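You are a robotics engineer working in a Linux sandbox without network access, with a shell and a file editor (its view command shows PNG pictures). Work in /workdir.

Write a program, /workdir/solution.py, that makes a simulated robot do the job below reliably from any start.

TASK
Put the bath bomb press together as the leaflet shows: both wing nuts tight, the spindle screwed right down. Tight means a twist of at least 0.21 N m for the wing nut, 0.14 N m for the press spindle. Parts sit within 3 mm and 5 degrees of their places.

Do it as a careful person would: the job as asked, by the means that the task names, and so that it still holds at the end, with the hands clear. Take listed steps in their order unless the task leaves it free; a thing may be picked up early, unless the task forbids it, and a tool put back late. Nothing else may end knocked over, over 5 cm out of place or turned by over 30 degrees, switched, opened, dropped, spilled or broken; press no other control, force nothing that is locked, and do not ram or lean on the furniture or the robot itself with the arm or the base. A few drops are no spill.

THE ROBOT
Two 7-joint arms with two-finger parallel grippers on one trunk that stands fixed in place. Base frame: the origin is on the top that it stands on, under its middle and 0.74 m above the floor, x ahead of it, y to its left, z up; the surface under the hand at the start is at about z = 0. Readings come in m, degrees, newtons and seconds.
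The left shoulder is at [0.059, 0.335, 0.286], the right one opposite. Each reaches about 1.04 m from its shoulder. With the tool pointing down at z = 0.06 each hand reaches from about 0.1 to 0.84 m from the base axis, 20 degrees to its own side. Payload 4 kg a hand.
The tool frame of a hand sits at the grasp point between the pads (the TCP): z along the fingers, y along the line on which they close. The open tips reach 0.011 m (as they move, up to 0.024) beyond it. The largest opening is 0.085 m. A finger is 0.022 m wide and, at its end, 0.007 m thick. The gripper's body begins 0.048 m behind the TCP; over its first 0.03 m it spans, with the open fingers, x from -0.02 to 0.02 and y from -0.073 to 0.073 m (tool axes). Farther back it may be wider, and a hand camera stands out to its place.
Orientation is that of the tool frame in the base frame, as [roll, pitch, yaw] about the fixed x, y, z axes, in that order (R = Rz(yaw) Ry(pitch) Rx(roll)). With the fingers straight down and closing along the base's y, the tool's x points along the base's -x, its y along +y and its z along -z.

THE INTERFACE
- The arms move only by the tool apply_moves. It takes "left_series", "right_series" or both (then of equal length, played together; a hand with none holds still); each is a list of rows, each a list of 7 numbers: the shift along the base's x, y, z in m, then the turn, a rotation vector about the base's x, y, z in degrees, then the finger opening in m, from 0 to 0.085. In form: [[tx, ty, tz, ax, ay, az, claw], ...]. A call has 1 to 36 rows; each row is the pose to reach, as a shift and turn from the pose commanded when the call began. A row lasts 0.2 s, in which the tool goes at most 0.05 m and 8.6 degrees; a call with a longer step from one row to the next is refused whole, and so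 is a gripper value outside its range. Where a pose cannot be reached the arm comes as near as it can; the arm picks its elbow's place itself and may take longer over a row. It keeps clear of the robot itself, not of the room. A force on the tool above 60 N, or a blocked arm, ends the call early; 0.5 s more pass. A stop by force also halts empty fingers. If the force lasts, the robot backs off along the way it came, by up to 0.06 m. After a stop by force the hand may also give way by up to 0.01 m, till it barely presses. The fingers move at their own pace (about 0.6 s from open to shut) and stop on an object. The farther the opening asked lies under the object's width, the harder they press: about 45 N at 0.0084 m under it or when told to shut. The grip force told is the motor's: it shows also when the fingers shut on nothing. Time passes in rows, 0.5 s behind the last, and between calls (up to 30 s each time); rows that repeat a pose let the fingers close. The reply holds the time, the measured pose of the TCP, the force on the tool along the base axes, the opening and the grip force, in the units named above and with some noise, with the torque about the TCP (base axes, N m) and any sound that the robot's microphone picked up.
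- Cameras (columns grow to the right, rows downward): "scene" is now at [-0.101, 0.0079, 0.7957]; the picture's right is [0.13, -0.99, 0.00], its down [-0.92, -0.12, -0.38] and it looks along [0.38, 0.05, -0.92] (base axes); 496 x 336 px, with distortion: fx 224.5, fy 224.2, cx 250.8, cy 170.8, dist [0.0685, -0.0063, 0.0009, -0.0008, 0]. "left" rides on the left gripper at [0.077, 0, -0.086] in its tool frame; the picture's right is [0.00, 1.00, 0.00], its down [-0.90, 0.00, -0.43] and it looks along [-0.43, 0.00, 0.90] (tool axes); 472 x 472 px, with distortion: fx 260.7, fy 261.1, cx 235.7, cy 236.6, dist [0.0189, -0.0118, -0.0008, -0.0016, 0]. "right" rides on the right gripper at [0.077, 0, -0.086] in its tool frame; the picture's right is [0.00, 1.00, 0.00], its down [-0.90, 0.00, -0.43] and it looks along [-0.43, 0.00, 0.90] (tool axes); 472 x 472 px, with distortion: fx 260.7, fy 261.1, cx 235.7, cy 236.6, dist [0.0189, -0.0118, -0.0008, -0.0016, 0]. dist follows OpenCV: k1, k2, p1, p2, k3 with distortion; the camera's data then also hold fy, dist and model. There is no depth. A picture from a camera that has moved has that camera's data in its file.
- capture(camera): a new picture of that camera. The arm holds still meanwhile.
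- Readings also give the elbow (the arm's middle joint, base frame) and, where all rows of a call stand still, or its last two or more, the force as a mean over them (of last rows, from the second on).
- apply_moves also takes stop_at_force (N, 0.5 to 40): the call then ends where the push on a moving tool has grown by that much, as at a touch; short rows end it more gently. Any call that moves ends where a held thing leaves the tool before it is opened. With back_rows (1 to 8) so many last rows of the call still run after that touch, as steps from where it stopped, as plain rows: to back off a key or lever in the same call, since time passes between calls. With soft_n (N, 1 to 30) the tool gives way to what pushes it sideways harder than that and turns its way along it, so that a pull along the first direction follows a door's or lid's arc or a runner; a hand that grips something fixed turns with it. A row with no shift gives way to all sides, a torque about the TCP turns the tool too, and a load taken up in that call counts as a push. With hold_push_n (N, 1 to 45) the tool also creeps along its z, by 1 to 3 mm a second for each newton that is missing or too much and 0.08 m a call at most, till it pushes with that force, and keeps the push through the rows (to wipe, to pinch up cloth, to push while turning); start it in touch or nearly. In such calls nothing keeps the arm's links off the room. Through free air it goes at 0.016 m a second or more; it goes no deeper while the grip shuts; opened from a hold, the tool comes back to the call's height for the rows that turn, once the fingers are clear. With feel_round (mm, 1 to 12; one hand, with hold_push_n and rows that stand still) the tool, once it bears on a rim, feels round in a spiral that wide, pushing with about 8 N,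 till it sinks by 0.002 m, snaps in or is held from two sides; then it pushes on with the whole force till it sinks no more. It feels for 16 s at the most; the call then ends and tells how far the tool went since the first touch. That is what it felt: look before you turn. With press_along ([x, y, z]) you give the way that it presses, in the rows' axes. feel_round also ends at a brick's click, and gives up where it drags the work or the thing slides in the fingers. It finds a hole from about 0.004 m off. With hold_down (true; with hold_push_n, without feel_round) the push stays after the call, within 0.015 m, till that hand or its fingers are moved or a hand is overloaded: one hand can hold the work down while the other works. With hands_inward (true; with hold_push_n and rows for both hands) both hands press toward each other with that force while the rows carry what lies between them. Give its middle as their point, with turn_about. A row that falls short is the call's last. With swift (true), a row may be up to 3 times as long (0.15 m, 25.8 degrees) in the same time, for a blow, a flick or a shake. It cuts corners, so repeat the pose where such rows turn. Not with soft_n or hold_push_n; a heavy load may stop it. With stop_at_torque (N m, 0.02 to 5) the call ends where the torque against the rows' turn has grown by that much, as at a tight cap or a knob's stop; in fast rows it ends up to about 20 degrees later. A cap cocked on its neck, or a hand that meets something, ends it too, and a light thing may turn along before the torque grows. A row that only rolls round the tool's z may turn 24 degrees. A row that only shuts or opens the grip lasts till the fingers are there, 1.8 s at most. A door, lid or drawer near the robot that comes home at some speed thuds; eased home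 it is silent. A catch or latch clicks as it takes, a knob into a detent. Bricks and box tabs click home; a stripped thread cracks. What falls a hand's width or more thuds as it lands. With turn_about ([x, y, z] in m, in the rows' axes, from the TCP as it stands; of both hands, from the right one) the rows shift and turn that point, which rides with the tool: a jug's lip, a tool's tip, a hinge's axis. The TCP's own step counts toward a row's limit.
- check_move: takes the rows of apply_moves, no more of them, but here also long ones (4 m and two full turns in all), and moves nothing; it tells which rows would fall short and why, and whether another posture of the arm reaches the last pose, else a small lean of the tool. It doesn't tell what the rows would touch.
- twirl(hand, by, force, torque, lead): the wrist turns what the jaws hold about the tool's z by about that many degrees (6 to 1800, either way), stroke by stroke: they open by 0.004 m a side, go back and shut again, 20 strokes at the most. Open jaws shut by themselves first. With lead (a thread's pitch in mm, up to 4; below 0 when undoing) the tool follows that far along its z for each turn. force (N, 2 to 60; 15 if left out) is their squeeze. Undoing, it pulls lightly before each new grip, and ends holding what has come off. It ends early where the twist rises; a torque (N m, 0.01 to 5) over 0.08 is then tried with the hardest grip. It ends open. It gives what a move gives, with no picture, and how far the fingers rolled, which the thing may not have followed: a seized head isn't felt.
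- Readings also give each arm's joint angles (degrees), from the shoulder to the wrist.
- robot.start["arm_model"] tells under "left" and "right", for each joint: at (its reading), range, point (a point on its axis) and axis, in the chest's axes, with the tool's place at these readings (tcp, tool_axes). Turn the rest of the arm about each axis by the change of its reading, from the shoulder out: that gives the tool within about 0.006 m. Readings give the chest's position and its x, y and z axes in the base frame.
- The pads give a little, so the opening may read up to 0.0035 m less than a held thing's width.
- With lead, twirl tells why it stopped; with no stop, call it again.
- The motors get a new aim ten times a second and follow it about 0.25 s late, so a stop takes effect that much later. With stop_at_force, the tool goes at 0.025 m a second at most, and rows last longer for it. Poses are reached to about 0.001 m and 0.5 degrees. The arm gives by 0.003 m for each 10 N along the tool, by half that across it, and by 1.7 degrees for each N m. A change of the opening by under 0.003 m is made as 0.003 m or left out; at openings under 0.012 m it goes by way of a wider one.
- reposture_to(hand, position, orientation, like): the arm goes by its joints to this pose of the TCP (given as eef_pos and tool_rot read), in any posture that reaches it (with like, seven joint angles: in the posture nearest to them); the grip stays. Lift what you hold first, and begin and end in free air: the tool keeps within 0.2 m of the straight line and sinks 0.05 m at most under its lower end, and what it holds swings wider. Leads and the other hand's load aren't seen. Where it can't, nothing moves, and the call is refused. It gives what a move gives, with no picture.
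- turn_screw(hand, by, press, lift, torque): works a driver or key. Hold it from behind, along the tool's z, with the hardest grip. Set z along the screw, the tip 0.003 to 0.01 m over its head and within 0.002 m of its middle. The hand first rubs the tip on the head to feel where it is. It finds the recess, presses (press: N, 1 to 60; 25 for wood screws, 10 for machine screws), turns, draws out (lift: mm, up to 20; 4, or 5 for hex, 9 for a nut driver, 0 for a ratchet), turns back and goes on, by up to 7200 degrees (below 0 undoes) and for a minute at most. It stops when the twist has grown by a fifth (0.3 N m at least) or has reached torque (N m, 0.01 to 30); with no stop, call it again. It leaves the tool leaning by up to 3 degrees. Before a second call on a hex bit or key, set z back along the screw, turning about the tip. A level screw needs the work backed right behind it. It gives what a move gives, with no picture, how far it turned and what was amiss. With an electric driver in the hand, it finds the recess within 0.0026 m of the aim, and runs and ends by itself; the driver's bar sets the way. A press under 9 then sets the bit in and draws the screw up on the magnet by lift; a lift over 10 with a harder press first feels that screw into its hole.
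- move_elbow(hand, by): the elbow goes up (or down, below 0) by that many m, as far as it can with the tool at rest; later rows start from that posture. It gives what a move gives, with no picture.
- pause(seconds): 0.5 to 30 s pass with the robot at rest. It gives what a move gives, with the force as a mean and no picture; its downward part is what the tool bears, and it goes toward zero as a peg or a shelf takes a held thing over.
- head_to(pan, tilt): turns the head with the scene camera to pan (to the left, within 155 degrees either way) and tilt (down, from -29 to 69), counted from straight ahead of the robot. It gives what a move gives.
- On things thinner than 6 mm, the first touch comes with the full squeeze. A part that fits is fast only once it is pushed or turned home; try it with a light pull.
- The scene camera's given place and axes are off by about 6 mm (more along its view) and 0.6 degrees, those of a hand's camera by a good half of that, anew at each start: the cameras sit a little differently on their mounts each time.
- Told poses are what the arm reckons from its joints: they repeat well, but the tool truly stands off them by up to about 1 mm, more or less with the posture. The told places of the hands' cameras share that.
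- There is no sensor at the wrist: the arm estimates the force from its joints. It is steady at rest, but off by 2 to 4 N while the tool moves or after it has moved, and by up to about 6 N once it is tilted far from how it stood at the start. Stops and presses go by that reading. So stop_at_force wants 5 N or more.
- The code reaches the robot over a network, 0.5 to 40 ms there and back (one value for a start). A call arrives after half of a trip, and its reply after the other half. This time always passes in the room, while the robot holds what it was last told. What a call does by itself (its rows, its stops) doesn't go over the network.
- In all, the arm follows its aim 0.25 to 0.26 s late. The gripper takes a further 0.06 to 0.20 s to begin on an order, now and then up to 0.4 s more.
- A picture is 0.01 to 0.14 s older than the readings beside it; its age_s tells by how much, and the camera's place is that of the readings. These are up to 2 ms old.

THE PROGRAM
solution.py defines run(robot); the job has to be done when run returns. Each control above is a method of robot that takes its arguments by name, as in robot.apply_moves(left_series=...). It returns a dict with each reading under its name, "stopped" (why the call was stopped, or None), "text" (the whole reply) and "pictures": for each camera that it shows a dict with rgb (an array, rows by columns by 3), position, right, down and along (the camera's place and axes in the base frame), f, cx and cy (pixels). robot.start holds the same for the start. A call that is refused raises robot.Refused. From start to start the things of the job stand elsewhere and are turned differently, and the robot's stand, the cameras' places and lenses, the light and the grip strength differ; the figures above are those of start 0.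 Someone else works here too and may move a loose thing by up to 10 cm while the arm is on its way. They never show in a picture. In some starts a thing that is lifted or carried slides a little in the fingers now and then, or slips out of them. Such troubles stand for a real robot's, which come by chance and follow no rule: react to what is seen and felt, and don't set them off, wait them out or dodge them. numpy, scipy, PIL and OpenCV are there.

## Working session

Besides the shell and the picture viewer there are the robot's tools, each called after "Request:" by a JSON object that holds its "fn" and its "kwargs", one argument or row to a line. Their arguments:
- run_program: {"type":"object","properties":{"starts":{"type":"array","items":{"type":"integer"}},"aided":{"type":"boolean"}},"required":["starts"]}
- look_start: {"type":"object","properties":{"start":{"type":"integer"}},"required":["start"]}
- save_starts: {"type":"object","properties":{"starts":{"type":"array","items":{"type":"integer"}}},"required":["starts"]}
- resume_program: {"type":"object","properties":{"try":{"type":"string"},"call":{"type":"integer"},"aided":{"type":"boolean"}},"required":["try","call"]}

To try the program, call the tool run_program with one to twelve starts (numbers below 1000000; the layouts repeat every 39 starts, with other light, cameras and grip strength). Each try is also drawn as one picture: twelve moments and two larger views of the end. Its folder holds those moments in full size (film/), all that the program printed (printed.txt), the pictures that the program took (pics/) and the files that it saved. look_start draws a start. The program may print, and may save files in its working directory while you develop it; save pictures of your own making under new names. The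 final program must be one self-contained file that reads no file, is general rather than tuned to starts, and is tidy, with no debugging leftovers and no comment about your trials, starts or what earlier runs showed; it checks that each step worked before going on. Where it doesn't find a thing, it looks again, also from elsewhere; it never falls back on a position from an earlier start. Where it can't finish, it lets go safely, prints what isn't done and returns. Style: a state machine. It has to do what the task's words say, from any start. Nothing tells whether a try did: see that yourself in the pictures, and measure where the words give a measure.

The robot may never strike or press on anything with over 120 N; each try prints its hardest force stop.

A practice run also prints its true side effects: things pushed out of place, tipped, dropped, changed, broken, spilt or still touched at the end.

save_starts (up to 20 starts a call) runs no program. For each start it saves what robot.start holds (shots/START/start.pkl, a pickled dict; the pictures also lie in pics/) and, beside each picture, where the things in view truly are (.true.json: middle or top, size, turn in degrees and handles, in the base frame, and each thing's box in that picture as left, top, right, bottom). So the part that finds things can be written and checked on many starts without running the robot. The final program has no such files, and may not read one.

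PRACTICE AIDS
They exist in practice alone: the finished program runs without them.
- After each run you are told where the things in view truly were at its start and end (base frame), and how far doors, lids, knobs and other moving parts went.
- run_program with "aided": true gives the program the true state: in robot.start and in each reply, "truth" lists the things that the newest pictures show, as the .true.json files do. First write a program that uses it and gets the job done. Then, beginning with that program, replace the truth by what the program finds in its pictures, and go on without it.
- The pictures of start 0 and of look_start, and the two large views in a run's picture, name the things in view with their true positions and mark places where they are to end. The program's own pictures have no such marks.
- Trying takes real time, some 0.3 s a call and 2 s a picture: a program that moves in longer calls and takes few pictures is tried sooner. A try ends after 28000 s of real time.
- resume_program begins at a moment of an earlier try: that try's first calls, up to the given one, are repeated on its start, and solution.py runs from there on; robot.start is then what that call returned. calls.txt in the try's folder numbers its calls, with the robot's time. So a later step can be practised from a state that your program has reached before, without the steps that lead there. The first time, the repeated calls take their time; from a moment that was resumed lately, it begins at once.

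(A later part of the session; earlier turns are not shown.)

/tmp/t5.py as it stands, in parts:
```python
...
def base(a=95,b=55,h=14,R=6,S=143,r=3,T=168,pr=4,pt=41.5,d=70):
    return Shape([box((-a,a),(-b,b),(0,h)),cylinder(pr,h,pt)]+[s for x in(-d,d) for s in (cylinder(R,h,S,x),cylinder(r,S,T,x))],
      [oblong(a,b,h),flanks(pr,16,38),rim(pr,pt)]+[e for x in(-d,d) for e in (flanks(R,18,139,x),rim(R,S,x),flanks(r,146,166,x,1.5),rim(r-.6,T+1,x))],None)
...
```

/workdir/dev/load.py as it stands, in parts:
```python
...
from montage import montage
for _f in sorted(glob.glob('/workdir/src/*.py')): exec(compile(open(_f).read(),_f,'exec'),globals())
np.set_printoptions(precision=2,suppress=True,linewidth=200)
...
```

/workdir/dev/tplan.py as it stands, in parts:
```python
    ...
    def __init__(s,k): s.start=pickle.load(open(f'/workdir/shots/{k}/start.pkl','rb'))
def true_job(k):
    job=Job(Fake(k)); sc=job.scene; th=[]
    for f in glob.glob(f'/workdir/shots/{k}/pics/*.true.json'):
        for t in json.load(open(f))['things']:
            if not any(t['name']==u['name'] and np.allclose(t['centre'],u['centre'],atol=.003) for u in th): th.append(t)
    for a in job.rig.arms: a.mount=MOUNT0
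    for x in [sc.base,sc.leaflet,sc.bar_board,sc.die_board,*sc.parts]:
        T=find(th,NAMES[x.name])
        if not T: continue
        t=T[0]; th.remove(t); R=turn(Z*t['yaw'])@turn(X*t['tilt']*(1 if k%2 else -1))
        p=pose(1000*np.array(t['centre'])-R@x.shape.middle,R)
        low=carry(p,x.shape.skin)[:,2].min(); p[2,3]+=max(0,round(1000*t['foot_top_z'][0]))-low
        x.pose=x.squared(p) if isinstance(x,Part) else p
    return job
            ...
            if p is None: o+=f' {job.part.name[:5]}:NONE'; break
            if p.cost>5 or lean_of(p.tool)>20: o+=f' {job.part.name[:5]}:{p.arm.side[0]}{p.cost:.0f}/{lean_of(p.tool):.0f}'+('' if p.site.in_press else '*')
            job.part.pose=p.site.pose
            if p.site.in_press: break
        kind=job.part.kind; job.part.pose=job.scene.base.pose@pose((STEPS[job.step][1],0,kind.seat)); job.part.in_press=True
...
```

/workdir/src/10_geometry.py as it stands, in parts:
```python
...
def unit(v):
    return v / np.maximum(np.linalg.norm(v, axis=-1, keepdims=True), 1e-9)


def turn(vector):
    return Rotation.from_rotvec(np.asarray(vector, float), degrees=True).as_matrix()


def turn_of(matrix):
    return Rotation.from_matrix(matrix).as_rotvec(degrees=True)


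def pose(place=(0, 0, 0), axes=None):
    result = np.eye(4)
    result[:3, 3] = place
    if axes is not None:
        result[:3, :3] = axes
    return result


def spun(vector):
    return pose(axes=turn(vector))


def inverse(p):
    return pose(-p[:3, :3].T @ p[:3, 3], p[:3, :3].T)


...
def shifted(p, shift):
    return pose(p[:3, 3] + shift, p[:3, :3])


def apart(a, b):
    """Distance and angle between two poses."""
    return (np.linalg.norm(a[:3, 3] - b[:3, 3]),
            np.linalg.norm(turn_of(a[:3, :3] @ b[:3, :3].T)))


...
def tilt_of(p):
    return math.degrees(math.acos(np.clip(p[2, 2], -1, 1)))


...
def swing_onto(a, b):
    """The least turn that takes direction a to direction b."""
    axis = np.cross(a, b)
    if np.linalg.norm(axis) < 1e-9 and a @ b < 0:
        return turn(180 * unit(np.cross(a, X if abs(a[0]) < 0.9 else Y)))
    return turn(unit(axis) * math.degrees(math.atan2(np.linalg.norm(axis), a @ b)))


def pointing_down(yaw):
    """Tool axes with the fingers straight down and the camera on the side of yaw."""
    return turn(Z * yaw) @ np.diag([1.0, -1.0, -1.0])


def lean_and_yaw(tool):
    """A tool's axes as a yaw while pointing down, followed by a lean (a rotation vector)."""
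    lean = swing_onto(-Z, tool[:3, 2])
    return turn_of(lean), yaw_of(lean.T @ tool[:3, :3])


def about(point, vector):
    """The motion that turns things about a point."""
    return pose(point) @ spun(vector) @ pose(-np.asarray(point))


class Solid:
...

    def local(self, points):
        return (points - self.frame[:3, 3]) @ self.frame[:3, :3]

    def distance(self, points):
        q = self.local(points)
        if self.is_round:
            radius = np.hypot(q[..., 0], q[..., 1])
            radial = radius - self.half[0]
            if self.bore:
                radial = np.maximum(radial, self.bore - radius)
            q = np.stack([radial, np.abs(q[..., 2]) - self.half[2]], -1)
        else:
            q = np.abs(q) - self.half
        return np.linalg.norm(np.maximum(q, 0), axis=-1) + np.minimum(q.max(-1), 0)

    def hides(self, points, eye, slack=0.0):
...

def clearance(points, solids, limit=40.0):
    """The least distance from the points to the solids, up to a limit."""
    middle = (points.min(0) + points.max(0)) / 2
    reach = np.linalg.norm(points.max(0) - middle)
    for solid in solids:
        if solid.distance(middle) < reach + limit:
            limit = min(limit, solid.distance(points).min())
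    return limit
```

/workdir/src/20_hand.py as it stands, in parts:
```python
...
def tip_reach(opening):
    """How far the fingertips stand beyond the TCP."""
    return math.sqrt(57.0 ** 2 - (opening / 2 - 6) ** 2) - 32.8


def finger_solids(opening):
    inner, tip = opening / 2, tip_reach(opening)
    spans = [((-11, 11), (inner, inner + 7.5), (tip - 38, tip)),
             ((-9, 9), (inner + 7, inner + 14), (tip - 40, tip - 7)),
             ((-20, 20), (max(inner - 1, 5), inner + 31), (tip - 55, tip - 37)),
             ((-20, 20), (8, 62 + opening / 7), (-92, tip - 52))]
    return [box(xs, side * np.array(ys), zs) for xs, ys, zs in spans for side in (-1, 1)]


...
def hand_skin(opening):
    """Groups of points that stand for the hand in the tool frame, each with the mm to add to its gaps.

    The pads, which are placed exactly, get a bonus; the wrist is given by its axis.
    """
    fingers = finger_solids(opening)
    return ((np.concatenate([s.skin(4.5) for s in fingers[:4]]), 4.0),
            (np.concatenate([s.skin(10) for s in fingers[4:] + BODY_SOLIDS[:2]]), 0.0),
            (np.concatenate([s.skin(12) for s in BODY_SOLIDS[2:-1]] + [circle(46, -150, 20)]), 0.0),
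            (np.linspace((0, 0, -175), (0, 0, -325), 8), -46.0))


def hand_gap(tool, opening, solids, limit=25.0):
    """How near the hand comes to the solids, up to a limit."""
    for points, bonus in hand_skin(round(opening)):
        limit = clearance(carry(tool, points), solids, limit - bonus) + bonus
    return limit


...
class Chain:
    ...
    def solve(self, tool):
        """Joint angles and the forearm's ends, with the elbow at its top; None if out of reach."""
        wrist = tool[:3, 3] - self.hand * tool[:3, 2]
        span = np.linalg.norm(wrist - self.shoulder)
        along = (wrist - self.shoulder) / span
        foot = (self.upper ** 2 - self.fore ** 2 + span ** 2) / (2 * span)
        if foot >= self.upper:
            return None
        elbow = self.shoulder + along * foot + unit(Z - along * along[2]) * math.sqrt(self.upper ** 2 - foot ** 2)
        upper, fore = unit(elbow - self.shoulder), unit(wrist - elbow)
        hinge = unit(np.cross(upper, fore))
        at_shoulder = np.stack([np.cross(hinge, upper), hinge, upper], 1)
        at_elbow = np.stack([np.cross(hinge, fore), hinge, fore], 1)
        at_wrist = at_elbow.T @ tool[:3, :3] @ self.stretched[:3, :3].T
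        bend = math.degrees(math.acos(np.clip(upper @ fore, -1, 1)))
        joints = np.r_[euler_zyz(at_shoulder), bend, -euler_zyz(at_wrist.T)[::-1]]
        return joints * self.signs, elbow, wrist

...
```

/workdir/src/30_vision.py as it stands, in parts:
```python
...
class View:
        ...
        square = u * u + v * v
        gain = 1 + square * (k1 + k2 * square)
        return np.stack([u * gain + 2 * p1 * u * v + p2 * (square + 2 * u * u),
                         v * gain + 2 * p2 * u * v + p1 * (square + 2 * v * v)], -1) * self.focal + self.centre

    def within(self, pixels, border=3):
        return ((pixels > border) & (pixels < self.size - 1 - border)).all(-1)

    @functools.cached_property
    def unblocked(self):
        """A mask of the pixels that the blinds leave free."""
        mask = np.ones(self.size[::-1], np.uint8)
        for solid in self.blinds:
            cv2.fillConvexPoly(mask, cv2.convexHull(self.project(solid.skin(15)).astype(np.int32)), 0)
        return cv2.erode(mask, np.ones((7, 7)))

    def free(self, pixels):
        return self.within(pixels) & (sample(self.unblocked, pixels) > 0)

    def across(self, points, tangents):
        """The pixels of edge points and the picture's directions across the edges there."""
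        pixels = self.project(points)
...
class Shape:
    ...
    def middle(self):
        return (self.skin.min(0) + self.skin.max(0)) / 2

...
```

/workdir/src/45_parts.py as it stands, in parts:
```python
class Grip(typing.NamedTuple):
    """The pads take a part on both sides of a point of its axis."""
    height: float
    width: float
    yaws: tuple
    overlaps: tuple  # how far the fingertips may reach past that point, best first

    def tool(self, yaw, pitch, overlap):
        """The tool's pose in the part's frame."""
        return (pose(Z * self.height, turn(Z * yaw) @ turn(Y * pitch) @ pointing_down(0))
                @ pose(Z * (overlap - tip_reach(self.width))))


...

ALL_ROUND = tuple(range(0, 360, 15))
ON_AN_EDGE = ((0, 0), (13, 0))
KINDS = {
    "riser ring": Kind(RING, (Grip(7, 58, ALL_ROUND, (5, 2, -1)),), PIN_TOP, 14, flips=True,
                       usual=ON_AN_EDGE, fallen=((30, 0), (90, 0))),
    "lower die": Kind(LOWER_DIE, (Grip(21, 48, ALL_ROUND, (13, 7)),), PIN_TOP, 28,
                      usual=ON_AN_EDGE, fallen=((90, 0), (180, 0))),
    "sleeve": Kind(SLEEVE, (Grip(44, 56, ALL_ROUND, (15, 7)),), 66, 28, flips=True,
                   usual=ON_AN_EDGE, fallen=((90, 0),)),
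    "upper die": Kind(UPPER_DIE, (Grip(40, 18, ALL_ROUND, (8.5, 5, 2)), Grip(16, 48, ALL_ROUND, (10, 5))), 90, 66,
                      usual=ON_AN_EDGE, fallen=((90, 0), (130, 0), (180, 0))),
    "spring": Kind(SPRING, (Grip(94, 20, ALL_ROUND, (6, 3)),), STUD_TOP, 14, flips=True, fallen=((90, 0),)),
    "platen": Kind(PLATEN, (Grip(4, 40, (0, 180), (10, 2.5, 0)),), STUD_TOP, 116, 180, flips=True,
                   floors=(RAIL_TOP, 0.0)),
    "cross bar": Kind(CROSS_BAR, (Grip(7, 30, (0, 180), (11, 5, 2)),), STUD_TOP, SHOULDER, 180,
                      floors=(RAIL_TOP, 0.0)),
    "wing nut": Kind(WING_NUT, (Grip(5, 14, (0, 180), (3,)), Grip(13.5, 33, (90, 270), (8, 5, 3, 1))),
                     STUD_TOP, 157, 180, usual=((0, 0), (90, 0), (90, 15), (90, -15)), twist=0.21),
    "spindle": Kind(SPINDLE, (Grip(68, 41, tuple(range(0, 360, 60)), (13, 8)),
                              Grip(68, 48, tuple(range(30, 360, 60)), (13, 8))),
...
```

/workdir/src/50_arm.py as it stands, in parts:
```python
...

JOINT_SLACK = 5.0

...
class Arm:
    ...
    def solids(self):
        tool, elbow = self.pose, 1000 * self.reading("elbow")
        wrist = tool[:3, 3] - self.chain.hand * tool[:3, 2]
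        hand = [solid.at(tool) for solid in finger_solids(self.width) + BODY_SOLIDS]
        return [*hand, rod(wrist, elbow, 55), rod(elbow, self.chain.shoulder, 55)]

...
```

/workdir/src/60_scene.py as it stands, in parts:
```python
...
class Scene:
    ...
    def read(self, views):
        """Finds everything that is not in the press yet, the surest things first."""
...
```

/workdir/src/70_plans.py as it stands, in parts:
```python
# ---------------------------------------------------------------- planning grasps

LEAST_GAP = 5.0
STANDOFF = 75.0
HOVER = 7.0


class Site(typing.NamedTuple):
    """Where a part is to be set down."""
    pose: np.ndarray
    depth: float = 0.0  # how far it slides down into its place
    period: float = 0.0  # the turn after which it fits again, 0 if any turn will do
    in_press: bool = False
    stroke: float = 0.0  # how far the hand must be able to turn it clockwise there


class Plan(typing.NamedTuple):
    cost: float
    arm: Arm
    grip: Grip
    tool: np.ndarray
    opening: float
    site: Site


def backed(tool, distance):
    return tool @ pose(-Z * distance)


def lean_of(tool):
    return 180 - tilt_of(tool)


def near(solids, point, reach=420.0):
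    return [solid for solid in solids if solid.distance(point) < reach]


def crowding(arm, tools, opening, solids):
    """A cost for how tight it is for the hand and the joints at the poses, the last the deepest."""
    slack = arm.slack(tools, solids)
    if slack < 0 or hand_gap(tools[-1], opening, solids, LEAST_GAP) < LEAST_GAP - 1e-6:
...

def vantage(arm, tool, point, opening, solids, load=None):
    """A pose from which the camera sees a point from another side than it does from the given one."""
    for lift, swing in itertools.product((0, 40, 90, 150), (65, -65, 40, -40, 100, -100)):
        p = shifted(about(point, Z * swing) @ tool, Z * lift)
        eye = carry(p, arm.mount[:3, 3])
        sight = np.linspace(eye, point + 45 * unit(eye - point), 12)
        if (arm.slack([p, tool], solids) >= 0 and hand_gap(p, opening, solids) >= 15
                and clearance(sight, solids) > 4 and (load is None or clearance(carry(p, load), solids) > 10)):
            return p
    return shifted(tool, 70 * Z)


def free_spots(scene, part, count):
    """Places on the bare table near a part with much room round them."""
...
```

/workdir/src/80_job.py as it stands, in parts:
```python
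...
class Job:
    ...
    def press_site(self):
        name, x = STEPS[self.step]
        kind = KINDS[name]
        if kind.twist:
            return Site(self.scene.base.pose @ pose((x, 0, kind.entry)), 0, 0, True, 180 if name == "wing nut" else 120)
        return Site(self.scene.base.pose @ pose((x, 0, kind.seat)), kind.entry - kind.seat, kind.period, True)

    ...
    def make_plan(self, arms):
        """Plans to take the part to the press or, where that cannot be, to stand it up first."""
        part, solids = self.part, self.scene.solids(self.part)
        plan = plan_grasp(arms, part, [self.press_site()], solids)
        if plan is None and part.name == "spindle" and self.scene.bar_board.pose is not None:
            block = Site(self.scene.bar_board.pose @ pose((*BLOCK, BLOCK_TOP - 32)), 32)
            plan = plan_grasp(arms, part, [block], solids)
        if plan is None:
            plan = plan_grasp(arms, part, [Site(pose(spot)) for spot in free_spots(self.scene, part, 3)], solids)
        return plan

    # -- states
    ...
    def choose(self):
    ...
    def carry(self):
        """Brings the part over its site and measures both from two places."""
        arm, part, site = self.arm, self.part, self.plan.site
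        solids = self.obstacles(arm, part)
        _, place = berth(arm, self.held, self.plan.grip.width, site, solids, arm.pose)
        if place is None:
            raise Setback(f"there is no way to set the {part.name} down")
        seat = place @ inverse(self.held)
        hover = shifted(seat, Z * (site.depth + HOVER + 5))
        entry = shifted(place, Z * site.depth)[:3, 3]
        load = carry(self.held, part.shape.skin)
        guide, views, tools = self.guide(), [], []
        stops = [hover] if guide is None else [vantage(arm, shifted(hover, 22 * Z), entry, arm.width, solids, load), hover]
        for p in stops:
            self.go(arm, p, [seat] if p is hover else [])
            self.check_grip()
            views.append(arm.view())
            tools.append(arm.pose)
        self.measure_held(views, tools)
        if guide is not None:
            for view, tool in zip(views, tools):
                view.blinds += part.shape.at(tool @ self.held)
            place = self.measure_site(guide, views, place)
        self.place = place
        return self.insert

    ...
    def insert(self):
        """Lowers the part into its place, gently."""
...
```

```bash
cd /workdir && python3 - <<'E'
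import re
def sub(path,a,b,count=1):
    s=open(path).read(); assert a in s,(path,a); open(path,'w').write(s.replace(a,b,count))
sub('src/10_geometry.py','''    def local(self, points):''','''    @functools.cached_property
    def bounds(self):
        reach = np.abs(self.frame[:3, :3]) @ self.half
        return [*(self.frame[:3, 3] - reach).tolist(), *(self.frame[:3, 3] + reach).tolist()]

    def local(self, points):''')
s=open('src/10_geometry.py').read()
s=s[:s.index('def clearance')]+'''def clearance(points, solids, limit=40.0):
    """The least distance from the points to the solids, up to a limit."""
    low, high = points.min(0).tolist(), points.max(0).tolist()
    for solid in solids:
        x0, y0, z0, x1, y1, z1 = solid.bounds
        if max(x0 - high[0], y0 - high[1], z0 - high[2], low[0] - x1, low[1] - y1, low[2] - z1) < limit:
            limit = min(limit, float(solid.distance(points).min()))
    return limit
'''
s=s.replace('''        q = self.local(points)
        if self.is_round:
            radius = np.hypot(q[..., 0], q[..., 1])
            radial = radius - self.half[0]
            if self.bore:
                radial = np.maximum(radial, self.bore - radius)
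            q = np.stack([radial, np.abs(q[..., 2]) - self.half[2]], -1)
        else:
            q = np.abs(q) - self.half
        return np.linalg.norm(np.maximum(q, 0), axis=-1) + np.minimum(q.max(-1), 0)
''','''        x, y, z = np.abs(self.local(points)).T
        if self.is_round:
            radius = np.hypot(x, y)
            gaps = [radius - self.half[0], self.bore - radius if self.bore else -1e3, z - self.half[2]]
        else:
            gaps = [x - self.half[0], y - self.half[1], z - self.half[2]]
        outside = np.sqrt(sum(np.maximum(gap, 0) ** 2 for gap in gaps))
        return outside + np.minimum(functools.reduce(np.maximum, gaps), 0)
''')
s=s.replace('''def turn(vector):
    return Rotation.from_rotvec(np.asarray(vector, float), degrees=True).as_matrix()
''','''def cross(a, b):
    return a[..., (1, 2, 0)] * b[..., (2, 0, 1)] - a[..., (2, 0, 1)] * b[..., (1, 2, 0)]


def turn(vector):
    return cv2.Rodrigues(np.radians(vector))[0]
''')
open('src/10_geometry.py','w').write(s)
import glob
for f in glob.glob('src/*.py'):
    s=open(f).read(); open(f,'w').write(s.replace('np.cross(','cross('))
sub('src/20_hand.py','(max(inner - 1, 5), inner + 31)','(max(inner, 5), inner + 31)')
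sub('src/20_hand.py','fingers[:4]]), 4.0)','fingers[:4]]), 3.1)')
s=open('src/45_parts.py').read()
s=s.replace('''    overlaps: tuple  # how far the fingertips may reach past that point, best first

    def tool(self, yaw, pitch, overlap):
        """The tool's pose in the part's frame."""
        return (pose(Z * self.height, turn(Z * yaw) @ turn(Y * pitch) @ pointing_down(0))
                @ pose(Z * (overlap - tip_reach(self.width))))
''','''    depth: float  # how far the fingertips reach past that point
    spare: float  # and how much of that may be given up

    def tool(self, yaw, pitch):
        """The tool's pose in the part's frame."""
        return (pose(Z * self.height, turn(Z * yaw) @ turn(Y * pitch) @ pointing_down(0))
                @ pose(Z * (self.depth - tip_reach(self.width))))
''')
for a,b in [('(5, 2, -1))','5, 6)'),('(13, 7))','13, 7)'),('(15, 7))','15, 9)'),('(8.5, 5, 2))','8.5, 6)'),('(10, 5))','10, 6)'),('(6, 3))','4, 2)'),('(10, 2.5, 0))','10, 10)'),('(11, 5, 2))','11, 9)'),('(3,))','3, 2)'),('(8, 5, 3, 1))','7, 5)'),('(13, 8))','13, 8)')]:
    assert a in s,a; s=s.replace(a,b)
s=s.replace('range(0, 360, 15))','range(0, 360, 20))').replace('Grip(13.5, 33','Grip(14, 33')
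open('src/45_parts.py','w').write(s)
s=open('src/70_plans.py').read()
new='''# ---------------------------------------------------------------- planning grasps

LEAST_GAP = 3.5
MOST_LEAN = 62.0
STANDOFF = 75.0


class Site(typing.NamedTuple):
    """Where a part is to be set down."""
    pose: np.ndarray
    depth: float = 0.0  # how far it slides down into its place
    period: float = 0.0  # the turn after which it fits again, 0 if any turn will do
    in_press: bool = False
    stroke: float = 0.0  # how far the hand must be able to turn it clockwise there
    lean: float = MOST_LEAN  # how far the hand may lean there
    tilt: float = 0.5  # and how far the part, to allow for that


class Plan(typing.NamedTuple):
    cost: float
    arm: Arm
    grip: Grip
    tool: np.ndarray
    opening: float
    site: Site


def backed(tool, distance):
    return tool @ pose(-Z * distance)


def lean_of(tool):
    return 180 - tilt_of(tool)


def lean_cost(lean):
    return lean / 6 + (lean / 30) ** 2


def crowding(arm, tools, opening, solids):
    """A cost for how tight it is for the hand and the joints at the poses, the last the deepest."""
    slack = arm.slack(tools, solids)
    if slack < 0:
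        return math.inf
    gap = 18.0
    for tool in (shifted(tools[-1], 10 * Z), *tools[:-1]):
        gap = hand_gap(tool, opening, solids, gap)
        if gap < LEAST_GAP:
            return math.inf
    if hand_gap(tools[-1], opening, solids, LEAST_GAP) < LEAST_GAP - 0.1:
        return math.inf
    return ((18 - gap) / 6) ** 2 + (max(0.0, 25 - slack) / 14) ** 2


def berth(arm, shape, held, width, site, solids, good_enough=0.0):
    """The cheapest way to turn a held part at a site: its cost and the part's pose."""
    lean = lean_and_yaw(inverse(held))[0]
    excess = np.linalg.norm(lean) - site.lean
    lie = spun(-unit(lean) * (max(excess, 0) if site.tilt > 1 else 0))
    lie[2, 3] = -carry(lie, shape.skin)[:, 2].min()
    places = [site.pose @ spun(Z * spin) @ lie for spin in np.arange(0, 360, site.period or 20)]
    best = (math.inf, None)
    for place in sorted(places, key=lambda place: apart(place @ inverse(held), arm.pose)[1]):
        tool = place @ inverse(held)
        cost = apart(tool, arm.pose)[1] / 300
        if best[0] < max(cost, good_enough):
            break
        above = shifted(tool, Z * (site.depth + 45))
        if site.stroke:
            tools = [about(place[:3, 3], -Z * by) @ tool for by in np.linspace(site.stroke, 0, 7)]
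            tools.insert(-1, above)
        else:
            tools = [above, shifted(tool, Z * (site.depth / 2 + 10)), backed(tool, 35), tool]
        best = min(best, (cost + crowding(arm, tools, width + 10, solids), place), key=lambda b: b[0])
    return best


def pick_poses(part, p, grip, pitch):
    """Tool poses that take a part at pose p from above or from a slant, with level fingers if it lies."""
    lying = 45 < tilt_of(p) < 135
    for yaw in (0, 180) if lying and not part.kind.period else grip.yaws:
        tool = p @ grip.tool(yaw, pitch)
        if abs(tool[2, 1]) < 0.42:
            if lying:
                level = swing_onto(tool[:3, 1], unit(tool[:3, 1] * [1, 1, 0]))
                tool = about(carry(p, Z * grip.height), turn_of(level)) @ tool
            if lean_of(tool) < MOST_LEAN:
                yield tool


def best_pick(arm, grip, tools, solids):
    """Of tool poses round a part, the one with the most room: its cost, itself and the opening."""
    best = (math.inf, None, None)
    for tool in sorted(tools, key=lambda tool: apart(tool, arm.pose)[1]):
        least, back = apart(tool, arm.pose)[1] / 400, 0.0
        if least >= best[0] or arm.slack([tool]) < 0:
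            continue
        while back <= grip.spare:
            lack = LEAST_GAP - hand_gap(backed(tool, back), grip.width, solids, LEAST_GAP)
            if lack < 0.05:
                break
            back += max(lack, 0.2)
        else:
            continue
        tool = backed(tool, back)
        way = [shifted(tool, 110 * Z), backed(tool, STANDOFF), backed(tool, 40), tool]
        for extra, room in ((0.0, 16), (1.5, 9)):
            cost = least + extra + 6 * back / grip.spare
            if cost < best[0]:
                cost += crowding(arm, way, grip.width + room, solids)
                best = min(best, (cost, tool, grip.width + room), key=lambda b: b[0])
    return best


def plan_grasp(arms, part, sites, solids):
    """The cheapest grasp of a part that also lets it be set down at one of the sites; or None."""
    poses = [part.pose]
    if part.kind.flips and tilt_of(part.pose) > 60:
        poses.append(part.pose @ about(part.shape.middle, X * 180))
    options = []
    for p, (rank, grip), pitch in itertools.product(poses, enumerate(part.kind.grips), range(-165, 181, 15)):
        tools = list(pick_poses(part, p, grip, pitch)) if abs(pitch) <= sites[0].lean + sites[0].tilt else []
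        if tools and hand_gap(grip.tool(grip.yaws[0], pitch), grip.width + 8, part.shape.solids) > LEAST_GAP:
            cost = 2 * rank + lean_cost(min(map(lean_of, tools))) + lean_cost(min(abs(pitch), sites[0].lean))
            for arm in arms:
                reach = np.linalg.norm(part.middle[:2] - arm.chain.shoulder[:2])
                options.append((cost + max(0.0, reach - 400) / 80, arm, p, grip, tools))
    best = Plan(math.inf, *[None] * 5)
    for least, arm, p, grip, tools in sorted(options, key=lambda option: option[0]):
        if least + 2 >= best.cost:
            break
        cost, tool, opening = best_pick(arm, grip, tools, solids)
        for site in sites:
            if least + cost + 1 < best.cost:
                total = least + cost + berth(arm, part.shape, inverse(tool) @ p, grip.width, site, solids, 2.0)[0]
                best = min(best, Plan(total, arm, grip, tool, opening, site), key=lambda plan: plan.cost)
    return best if best.arm else None


'''
open('src/70_plans.py','w').write(new+s[s.index('def vantage'):])
s=open('src/80_job.py').read()
s=s.replace('''0, 0, True, 180 if name == "wing nut" else 120)''','''0, 0, True, 180 if name == "wing nut" else 120, 0)''')
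s=s.replace('''        if plan is None:
            plan = plan_grasp(arms, part, [Site(pose(spot)) for spot in free_spots(self.scene, part, 3)], solids)
        return plan
''','''        for lean, tilt in ((MOST_LEAN, 28.5 if part.name == "wing nut" else 0.5), (0.0, 180.0)):
            if plan is None:
                sites = [Site(pose(spot), lean=lean, tilt=tilt) for spot in free_spots(self.scene, part, 3)]
                plan = plan_grasp(arms, part, sites, solids)
        return plan
''')
s=s.replace('berth(arm, self.held, self.plan.grip.width, site, solids, arm.pose)','berth(arm, part.shape, self.held, self.plan.grip.width, site, solids)').replace('HOVER + 5','12')
open('src/80_job.py','w').write(s)
s=open('dev/tplan.py').read()
s=s.replace("R=turn(Z*t['yaw'])@turn(X*t['tilt']*(1 if k%2 else -1))","R=turn(Z*t['yaw'])@turn(X*t['tilt']*SIGN)\n        if x.name=='wing nut' and t['tilt']>60 and t['foot_top_z'][1]-t['foot_top_z'][0]>.02: R=R@turn(Z*16)")
s=s.replace("def true_job(k):","SIGN=int(os.environ.get('SIGN',1))\ndef true_job(k):")
s=s.replace("max(0,round(1000*t['foot_top_z'][0]))-low","(8 if t['foot_top_z'][0]>.0015 and t['foot_top_z'][0]<.01 else max(0,round(1000*t['foot_top_z'][0])))-low")
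s=s.replace("""            if p.cost>5 or lean_of(p.tool)>20: o+=f' {job.part.name[:5]}:{p.arm.side[0]}{p.cost:.0f}/{lean_of(p.tool):.0f}'+('' if p.site.in_press else '*')
            job.part.pose=p.site.pose
""","""            if p.cost>9 or lean_of(p.tool)>20: o+=f' {job.part.name[:5]}:{p.arm.side[0]}{p.cost:.0f}/{lean_of(p.tool):.0f}'+('' if p.site.in_press else '*' if p.site.tilt<100 else '**')
            job.part.pose=p.site.pose if p.site.tilt<100 else berth(p.arm,job.part.shape,inverse(p.tool)@job.part.pose,p.grip.width,p.site,job.scene.solids(job.part))[1]
""")
open('dev/tplan.py','w').write(s)
E
(python3 dev/tplan.py 0 1 2 > /tmp/a.txt 2>&1 &  python3 dev/tplan.py 3 16 4 > /tmp/b.txt 2>&1; wait); cat /tmp/a.txt /tmp/b.txt
```

```text
0: riser:r12/15* wing :r22/0* wing :r20/0* spind:r27/30* 3s
1: lower:l24/45* lower:l10/15* sprin:l12/15 cross:l12/15 wing :r21/0* wing :NONE 1s
2: riser:r13/11 upper:l16/15 ? wing :NONE spind:r24/30* 1s
3: riser:r12/15* wing :NONE wing :NONE spind:r26/15* 3s
16: spind:r25/45* 1s
4: wing :r25/0* wing :r23/0* spind:r26/30* 1s
```

```bash
cd /workdir && cat > /tmp/dbg.py <<'E'
exec(open('/workdir/dev/tplan.py').read().split("if __name__")[0])
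k,step=map(int,sys.argv[1:3])
job=true_job(k)
for job.step in range(step):
    try: job.choose()
    except Setback: continue
    kind=job.part.kind; job.part.pose=job.scene.base.pose@pose((STEPS[job.step][1],0,kind.seat)); job.part.in_press=True
job.step=step; job.choose(); print(job.part.middle,job.part.pose[:3,2],tilt_of(job.part.pose))
bp,bb=best_pick,berth
def best_pick(arm,grip,tools,solids):
    r=bp(arm,grip,tools,solids); print('pick',arm.side,grip.width,len(tools),[round(lean_of(t)) for t in tools[:2]],round(r[0],1),[(round(lean_and_yaw(t)[1]),round(arm.slack([t])),round(hand_gap(t,grip.width+9,solids),1)) for t in tools] if r[0]>10 else ''); return r
def berth(arm,shape,held,w,site,*a):
    r=bb(arm,shape,held,w,site,*a); print('    berth',site.pose[:3,3],round(lean_of(inverse(held))),round(r[0],1)); return r
job.make_plan(job.rig.arms)
E
python3 /tmp/dbg.py 0 0 | head -20; python3 /tmp/dbg.py 3 8 | head -40
```

```text
[291. 339.  15.] [0. 0. 1.] 0.0
pick left 58 18 [0, 0] inf [(59, -1, -0.7), (79, -1, 1.3), (99, -1, 1.8), (119, -1, 1.8), (139, -1, 7.3), (159, -1, 7.3), (179, -1, 7.3), (-161, -1, 7.3), (-141, -1, 0.3), (-121, -1, -0.7), (-101, -1, 1.3), (-81, -1, 1.8), (-61, -1, 1.8), (-41, -1, 7.3), (-21, -1, 7.3), (-1, -1, 4.7), (19, -1, -0.8), (39, -1, 0.3)]
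pick right 58 18 [0, 0] inf [(59, 6, -0.7), (79, 6, 1.3), (99, 6, 1.8), (119, 6, 1.8), (139, 6, 7.3), (159, 6, 7.3), (179, 6, 7.3), (-161, 6, 7.3), (-141, 6, 0.3), (-121, -1, -0.7), (-101, -1, 1.3), (-81, 6, 1.8), (-61, 6, 1.8), (-41, 6, 7.3), (-21, 6, 7.3), (-1, 6, 4.7), (19, 6, -0.8), (39, 6, 0.3)]
pick left 58 18 [15, 15] inf [(59, -1, -1.4), (79, -1, -1.0), (99, -1, 1.5), (119, 1, 1.2), (139, -1, -1.0), (159, -1, 3.7), (179, -1, 1.0), (-161, -1, -1.1), (-141, -1, -1.4), (-121, 1, -0.3), (-101, -1, -0.8), (-81, -1, 0.9), (-61, -1, 3.3), (-41, -1, 4.6), (-21, -1, 4.6), (-1, -1, 4.6), (19, -1, 4.6), (39, -1, 2.9)]
pick left 58 18 [15, 15] 7.1 
    berth [265. 102.  14.] 15 inf
pick right 58 18 [15, 15] 1.5 
    berth [265. 102.  14.] 15 inf
pick right 58 18 [15, 15] 1.2 
    berth [265. 102.  14.] 15 inf
pick left 58 18 [30, 30] inf [(59, -1, -0.1), (79, -1, -1.5), (99, -1, -1.1), (119, -1, -0.7), (139, -1, -1.1), (159, -1, -0.8), (179, -1, -1.2), (-161, -1, -1.3), (-141, -1, -1.2), (-121, -1, -1.4), (-101, -1, -1.2), (-81, -1, 0.9), (-61, -1, 2.2), (-41, -1, 2.2), (-21, -1, 0.0), (-1, -1, -35.3), (19, -1, -10.0), (39, -1, 2.2)]
pick left 58 18 [30, 30] inf [(59, 14, -1.4), (79, 7, -1.2), (99, -1, 0.3), (119, -1, 0.3), (139, -1, 2.2), (159, -1, 0.0), (179, -1, -35.3), (-161, -1, -10.0), (-141, -1, 2.2), (-121, -1, -0.1), (-101, -1, -1.5), (-81, 5, -1.1), (-61, 12, -0.7), (-41, 18, -1.1), (-21, 21, -1.4), (-1, 23, -1.2), (19, 22, -1.3), (39, 19, -1.2)]
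pick right 58 18 [30, 30] 5.5 
    berth [265. 102.  14.] 30 inf
pick right 58 18 [30, 30] 5.3 
    berth [265. 102.  14.] 30 inf
pick left 58 18 [45, 45] inf [(59, -1, 0.4), (79, -1, -1.4), (99, -1, -2.0), (119, -1, -1.4), (139, -1, -1.3), (159, -1, -1.4), (179, -1, -1.4), (-161, -1, -1.1), (-141, -1, -1.2), (-121, -1, -6.9), (-101, -1, -1.1), (-81, -1, -6.0), (-61, -1, -6.0), (-41, -1, 0.4), (-21, -1, -11.0), (-1, -1, -87.3), (19, -1, -26.1), (39, -1, 0.4)]
pick left 58 18 [45, 45] inf [(59, 25, -6.9), (79, 17, -1.1), (99, 7, -16.1), (119, -1, -16.1), (139, -1, 0.4), (159, -1, -11.0), (179, -1, -87.3), (-161, -1, -26.1), (-141, -1, 0.4), (-121, -1, 0.4), (-101, 3, -1.4), (-81, 14, -2.0), (-61, 23, -1.4), (-41, 30, -1.3), (-21, 34, -1.4), (-1, 36, -1.4), (19, 35, -1.1), (39, 32, -6.4)]
pick right 58 18 [45, 45] inf [(59, -1, 0.4), (79, -1, -1.4), (99, -1, -2.0), (119, 23, -1.4), (139, 25, -1.3), (159, -1, -1.4), (179, -1, -1.4), (-161, -1, -1.1), (-141, -1, -1.2), (-121, -1, -6.9), (-101, -1, -1.1), (-81, -1, -6.0), (-61, -1, -6.0), (-41, -1, 0.4), (-21, -1, -11.0), (-1, 22, -87.3), (19, 24, -26.1), (39, -1, 0.4)]
pick right 58 18 [45, 45] inf [(59, -1, -6.9), (79, -1, -1.1), (99, -1, -16.1), (119, -1, -16.1), (139, -1, 0.4), (159, -1, -11.0), (179, 22, -87.3), (-161, 34, -26.1), (-141, -1, 0.4), (-121, -1, 0.4), (-101, -1, -1.4), (-81, -1, -2.0), (-61, 30, -1.4), (-41, 28, -1.3), (-21, -1, -1.4), (-1, -1, -1.4), (19, -1, -1.1), (39, -1, -6.4)]
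[390.    11.     6.79] [-1.   -0.07  0.  ] 90.0
pick left 33 1 [0] inf [(4, 20, 0.1)]
pick left 33 1 [0] inf [(-176, 17, 0.1)]
pick right 33 1 [0] inf [(4, 22, 0.1)]
pick right 33 1 [0] inf [(-176, 14, 0.1)]
pick left 33 1 [15] inf [(-176, 8, -0.8)]
pick left 33 1 [15] inf [(4, 8, -0.8)]
pick right 33 1 [15] inf [(-176, 7, -0.8)]
pick right 33 1 [15] inf [(4, 7, -0.8)]
pick left 33 1 [45] inf [(-176, -1, -3.9)]
pick left 33 1 [45] inf [(4, -1, -2.1)]
pick right 33 1 [45] inf [(-176, -1, -3.9)]
pick right 33 1 [45] inf [(4, -1, -2.1)]
pick left 33 1 [60] inf [(4, -1, -3.8)]
pick left 33 1 [30] inf [(-176, 15, -0.8)]
pick left 33 1 [30] inf [(4, 8, -0.8)]
pick left 33 1 [60] inf [(-176, -1, -31.3)]
pick right 33 1 [60] inf [(4, -1, -3.8)]
pick right 33 1 [30] inf [(-176, -1, -0.8)]
pick right 33 1 [30] inf [(4, -1, -0.8)]
pick right 33 1 [60] inf [(-176, -1, -31.3)]
pick left 33 1 [0] inf [(4, 20, 0.1)]
pick left 33 1 [0] inf [(-176, 17, 0.1)]
pick right 33 1 [0] inf [(4, 22, 0.1)]
pick right 33 1 [0] inf [(-176, 14, 0.1)]
pick left 33 1 [15] inf [(-176, 9, -0.8)]
pick left 33 1 [15] inf [(-176, 8, -0.8)]
pick left 33 1 [15] inf [(4, 8, -0.8)]
pick left 33 1 [15] inf [(4, 39, -0.8)]
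pick right 33 1 [15] inf [(-176, 7, -0.8)]
pick right 33 1 [15] inf [(-176, 7, -0.8)]
pick right 33 1 [15] inf [(4, 7, -0.8)]
pick right 33 1 [15] inf [(4, 42, -0.8)]
pick left 33 1 [30] inf [(4, 41, -0.8)]
pick left 33 1 [30] inf [(-176, 6, -0.8)]
pick left 33 1 [30] inf [(-176, 15, -0.8)]
pick left 33 1 [30] inf [(4, 8, -0.8)]
pick right 33 1 [30] inf [(4, 36, -0.8)]
pick right 33 1 [30] inf [(-176, 5, -0.8)]
pick right 33 1 [30] inf [(-176, -1, -0.8)]
```

```bash
cd /workdir && sed -i 's/^JOINT_SLACK = 5.0/JOINT_SLACK = 3.0/' src/50_arm.py && (SIGN=1 python3 dev/tplan.py $(seq 0 38) > /tmp/a.txt 2>&1 &  SIGN=-1 python3 dev/tplan.py $(seq 0 38) > /tmp/b.txt 2>&1; wait); cat /tmp/a.txt; grep NONE /tmp/b.txt | sed -E 's/ [a-z ]{5}:[lr][0-9]+\/[0-9]+\**//g' | tr '\n' ';'
```

```text
0: riser:r11/15* wing :r22/0* wing :r20/0* spind:r28/30* 2s
1: lower:l23/45* sprin:l11/15 cross:l12/15 wing :r20/0* wing :NONE 1s
2: riser:r13/11 upper:l15/15 ? wing :NONE spind:r24/30* 1s
3: riser:l11/15* wing :NONE wing :NONE spind:r26/15* 2s
4: wing :r24/0* wing :r22/0* spind:r25/30* 1s
5: riser:NONE upper:r26/15* sprin:l9/0 wing :l21/0* spind:NONE 2s
6: wing :r10/15** wing :l34/15* wing :NONE spind:NONE 1s
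7: cross:l10/15 wing :r24/0* wing :r15/30* wing :r15/30* wing :NONE spind:r24/30* 1s
8: wing :r24/0* spind:r25/45* 1s
9: lower:l14/18* wing :r21/0* wing :r23/0* spind:r25/45* 1s
10: riser:l20/37* ? sleev:l13/15 upper:l17/15 sprin:l14/15 plate:l9/15 wing :r21/0* spind:r32/45* 1s
11: sleev:r13/15 upper:r19/1 wing :NONE spind:r25/45* 1s
12: upper:l25/45* wing :NONE wing :r21/0* spind:r25/30* 1s
13: sleev:l13/15 sprin:l13/15 wing :r21/0* wing :NONE spind:NONE 2s
14: sleev:l14/15 upper:l14/3 wing :NONE wing :r30/15* spind:NONE 1s
15: wing :r20/0* spind:NONE 1s
16: spind:r26/45* 1s
17: riser:l10/15* sleev:l12/15 upper:l17/15 sprin:l12/15 wing :NONE wing :r19/0* spind:r26/30* 3s
18: upper:l13/6 sprin:l9/0 wing :NONE wing :r19/0* spind:r22/13* 1s
19: lower:l13/15* plate:NONE wing :NONE wing :r22/0* spind:NONE 1s
20: lower:r10/15* lower:r10/15* lower:r10/15* wing :r20/0* wing :NONE spind:r26/30* 2s
21: wing :NONE spind:r25/30* 1s
22: lower:l10/15* wing :NONE wing :r20/0* spind:r31/30* 1s
23: lower:l10/15* upper:r21/15 wing :NONE spind:r27/23* 1s
24: lower:r11/15* lower:l11/15* wing :r20/0* wing :r24/0* spind:NONE 2s
25: upper:l16/15 wing :l21/0* wing :NONE spind:NONE 1s
26: riser:r12/10 upper:l17/30* sprin:r9/0 sprin:l11/15 wing :NONE wing :r13/15** wing :r28/15* spind:r25/15* 2s
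27: riser:l11/15* riser:l11/15* riser:l11/15* ? wing :r20/0* wing :l23/0* spind:l26/30* 2s
28: upper:l12/27 wing :r20/0* wing :r20/0* 1s
29: ? ? sprin:l9/0 wing :r22/0* wing :r10/15* spind:r22/15* 1s
30: riser:l12/15* wing :r21/0* wing :NONE spind:r26/45* 1s
31: upper:l41/48 wing :r24/0* spind:r23/15* 1s
32: upper:l16/15 wing :r20/0* wing :NONE spind:NONE 2s
33: wing :NONE wing :NONE spind:r13/15** spind:r25/45* 2s
34: upper:l18/31 sprin:l11/15 wing :l27/0* wing :r23/0* spind:r24/30* 2s
35: upper:l19/15 wing :r22/0* spind:r28/45* 1s
36: upper:r11/12 wing :r24/0* wing :NONE spind:NONE 1s
37: upper:r21/15 wing :r21/0* wing :r21/0* spind:l26/15* 2s
38: upper:r17/15 wing :l22/0* wing :r23/0* spind:r26/45* 1s
1: wing :NONE 1s;2: ? wing :NONE 1s;3: wing :NONE 2s;5: riser:NONE spind:NONE 2s;6: wing :NONE 1s;7: wing :NONE 1s;10: ? spind:NONE 1s;12: wing :NONE 1s;13: spind:NONE 2s;16: spind:NONE 1s;17: wing :NONE 2s;18: wing :NONE 1s;19: plate:NONE wing :NONE 1s;20: wing :NONE 2s;21: wing :NONE 1s;22: wing :NONE 1s;23: wing :NONE spind:NONE 1s;25: wing :NONE 1s;26: wing :NONE 1s;30: wing :NONE 1s;32: wing :NONE spind:NONE 1s;33: wing :NONE 1s;35: wing :NONE spind:NONE 1s;36: wing :NONE 1s;37: wing :NONE 1s;
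```

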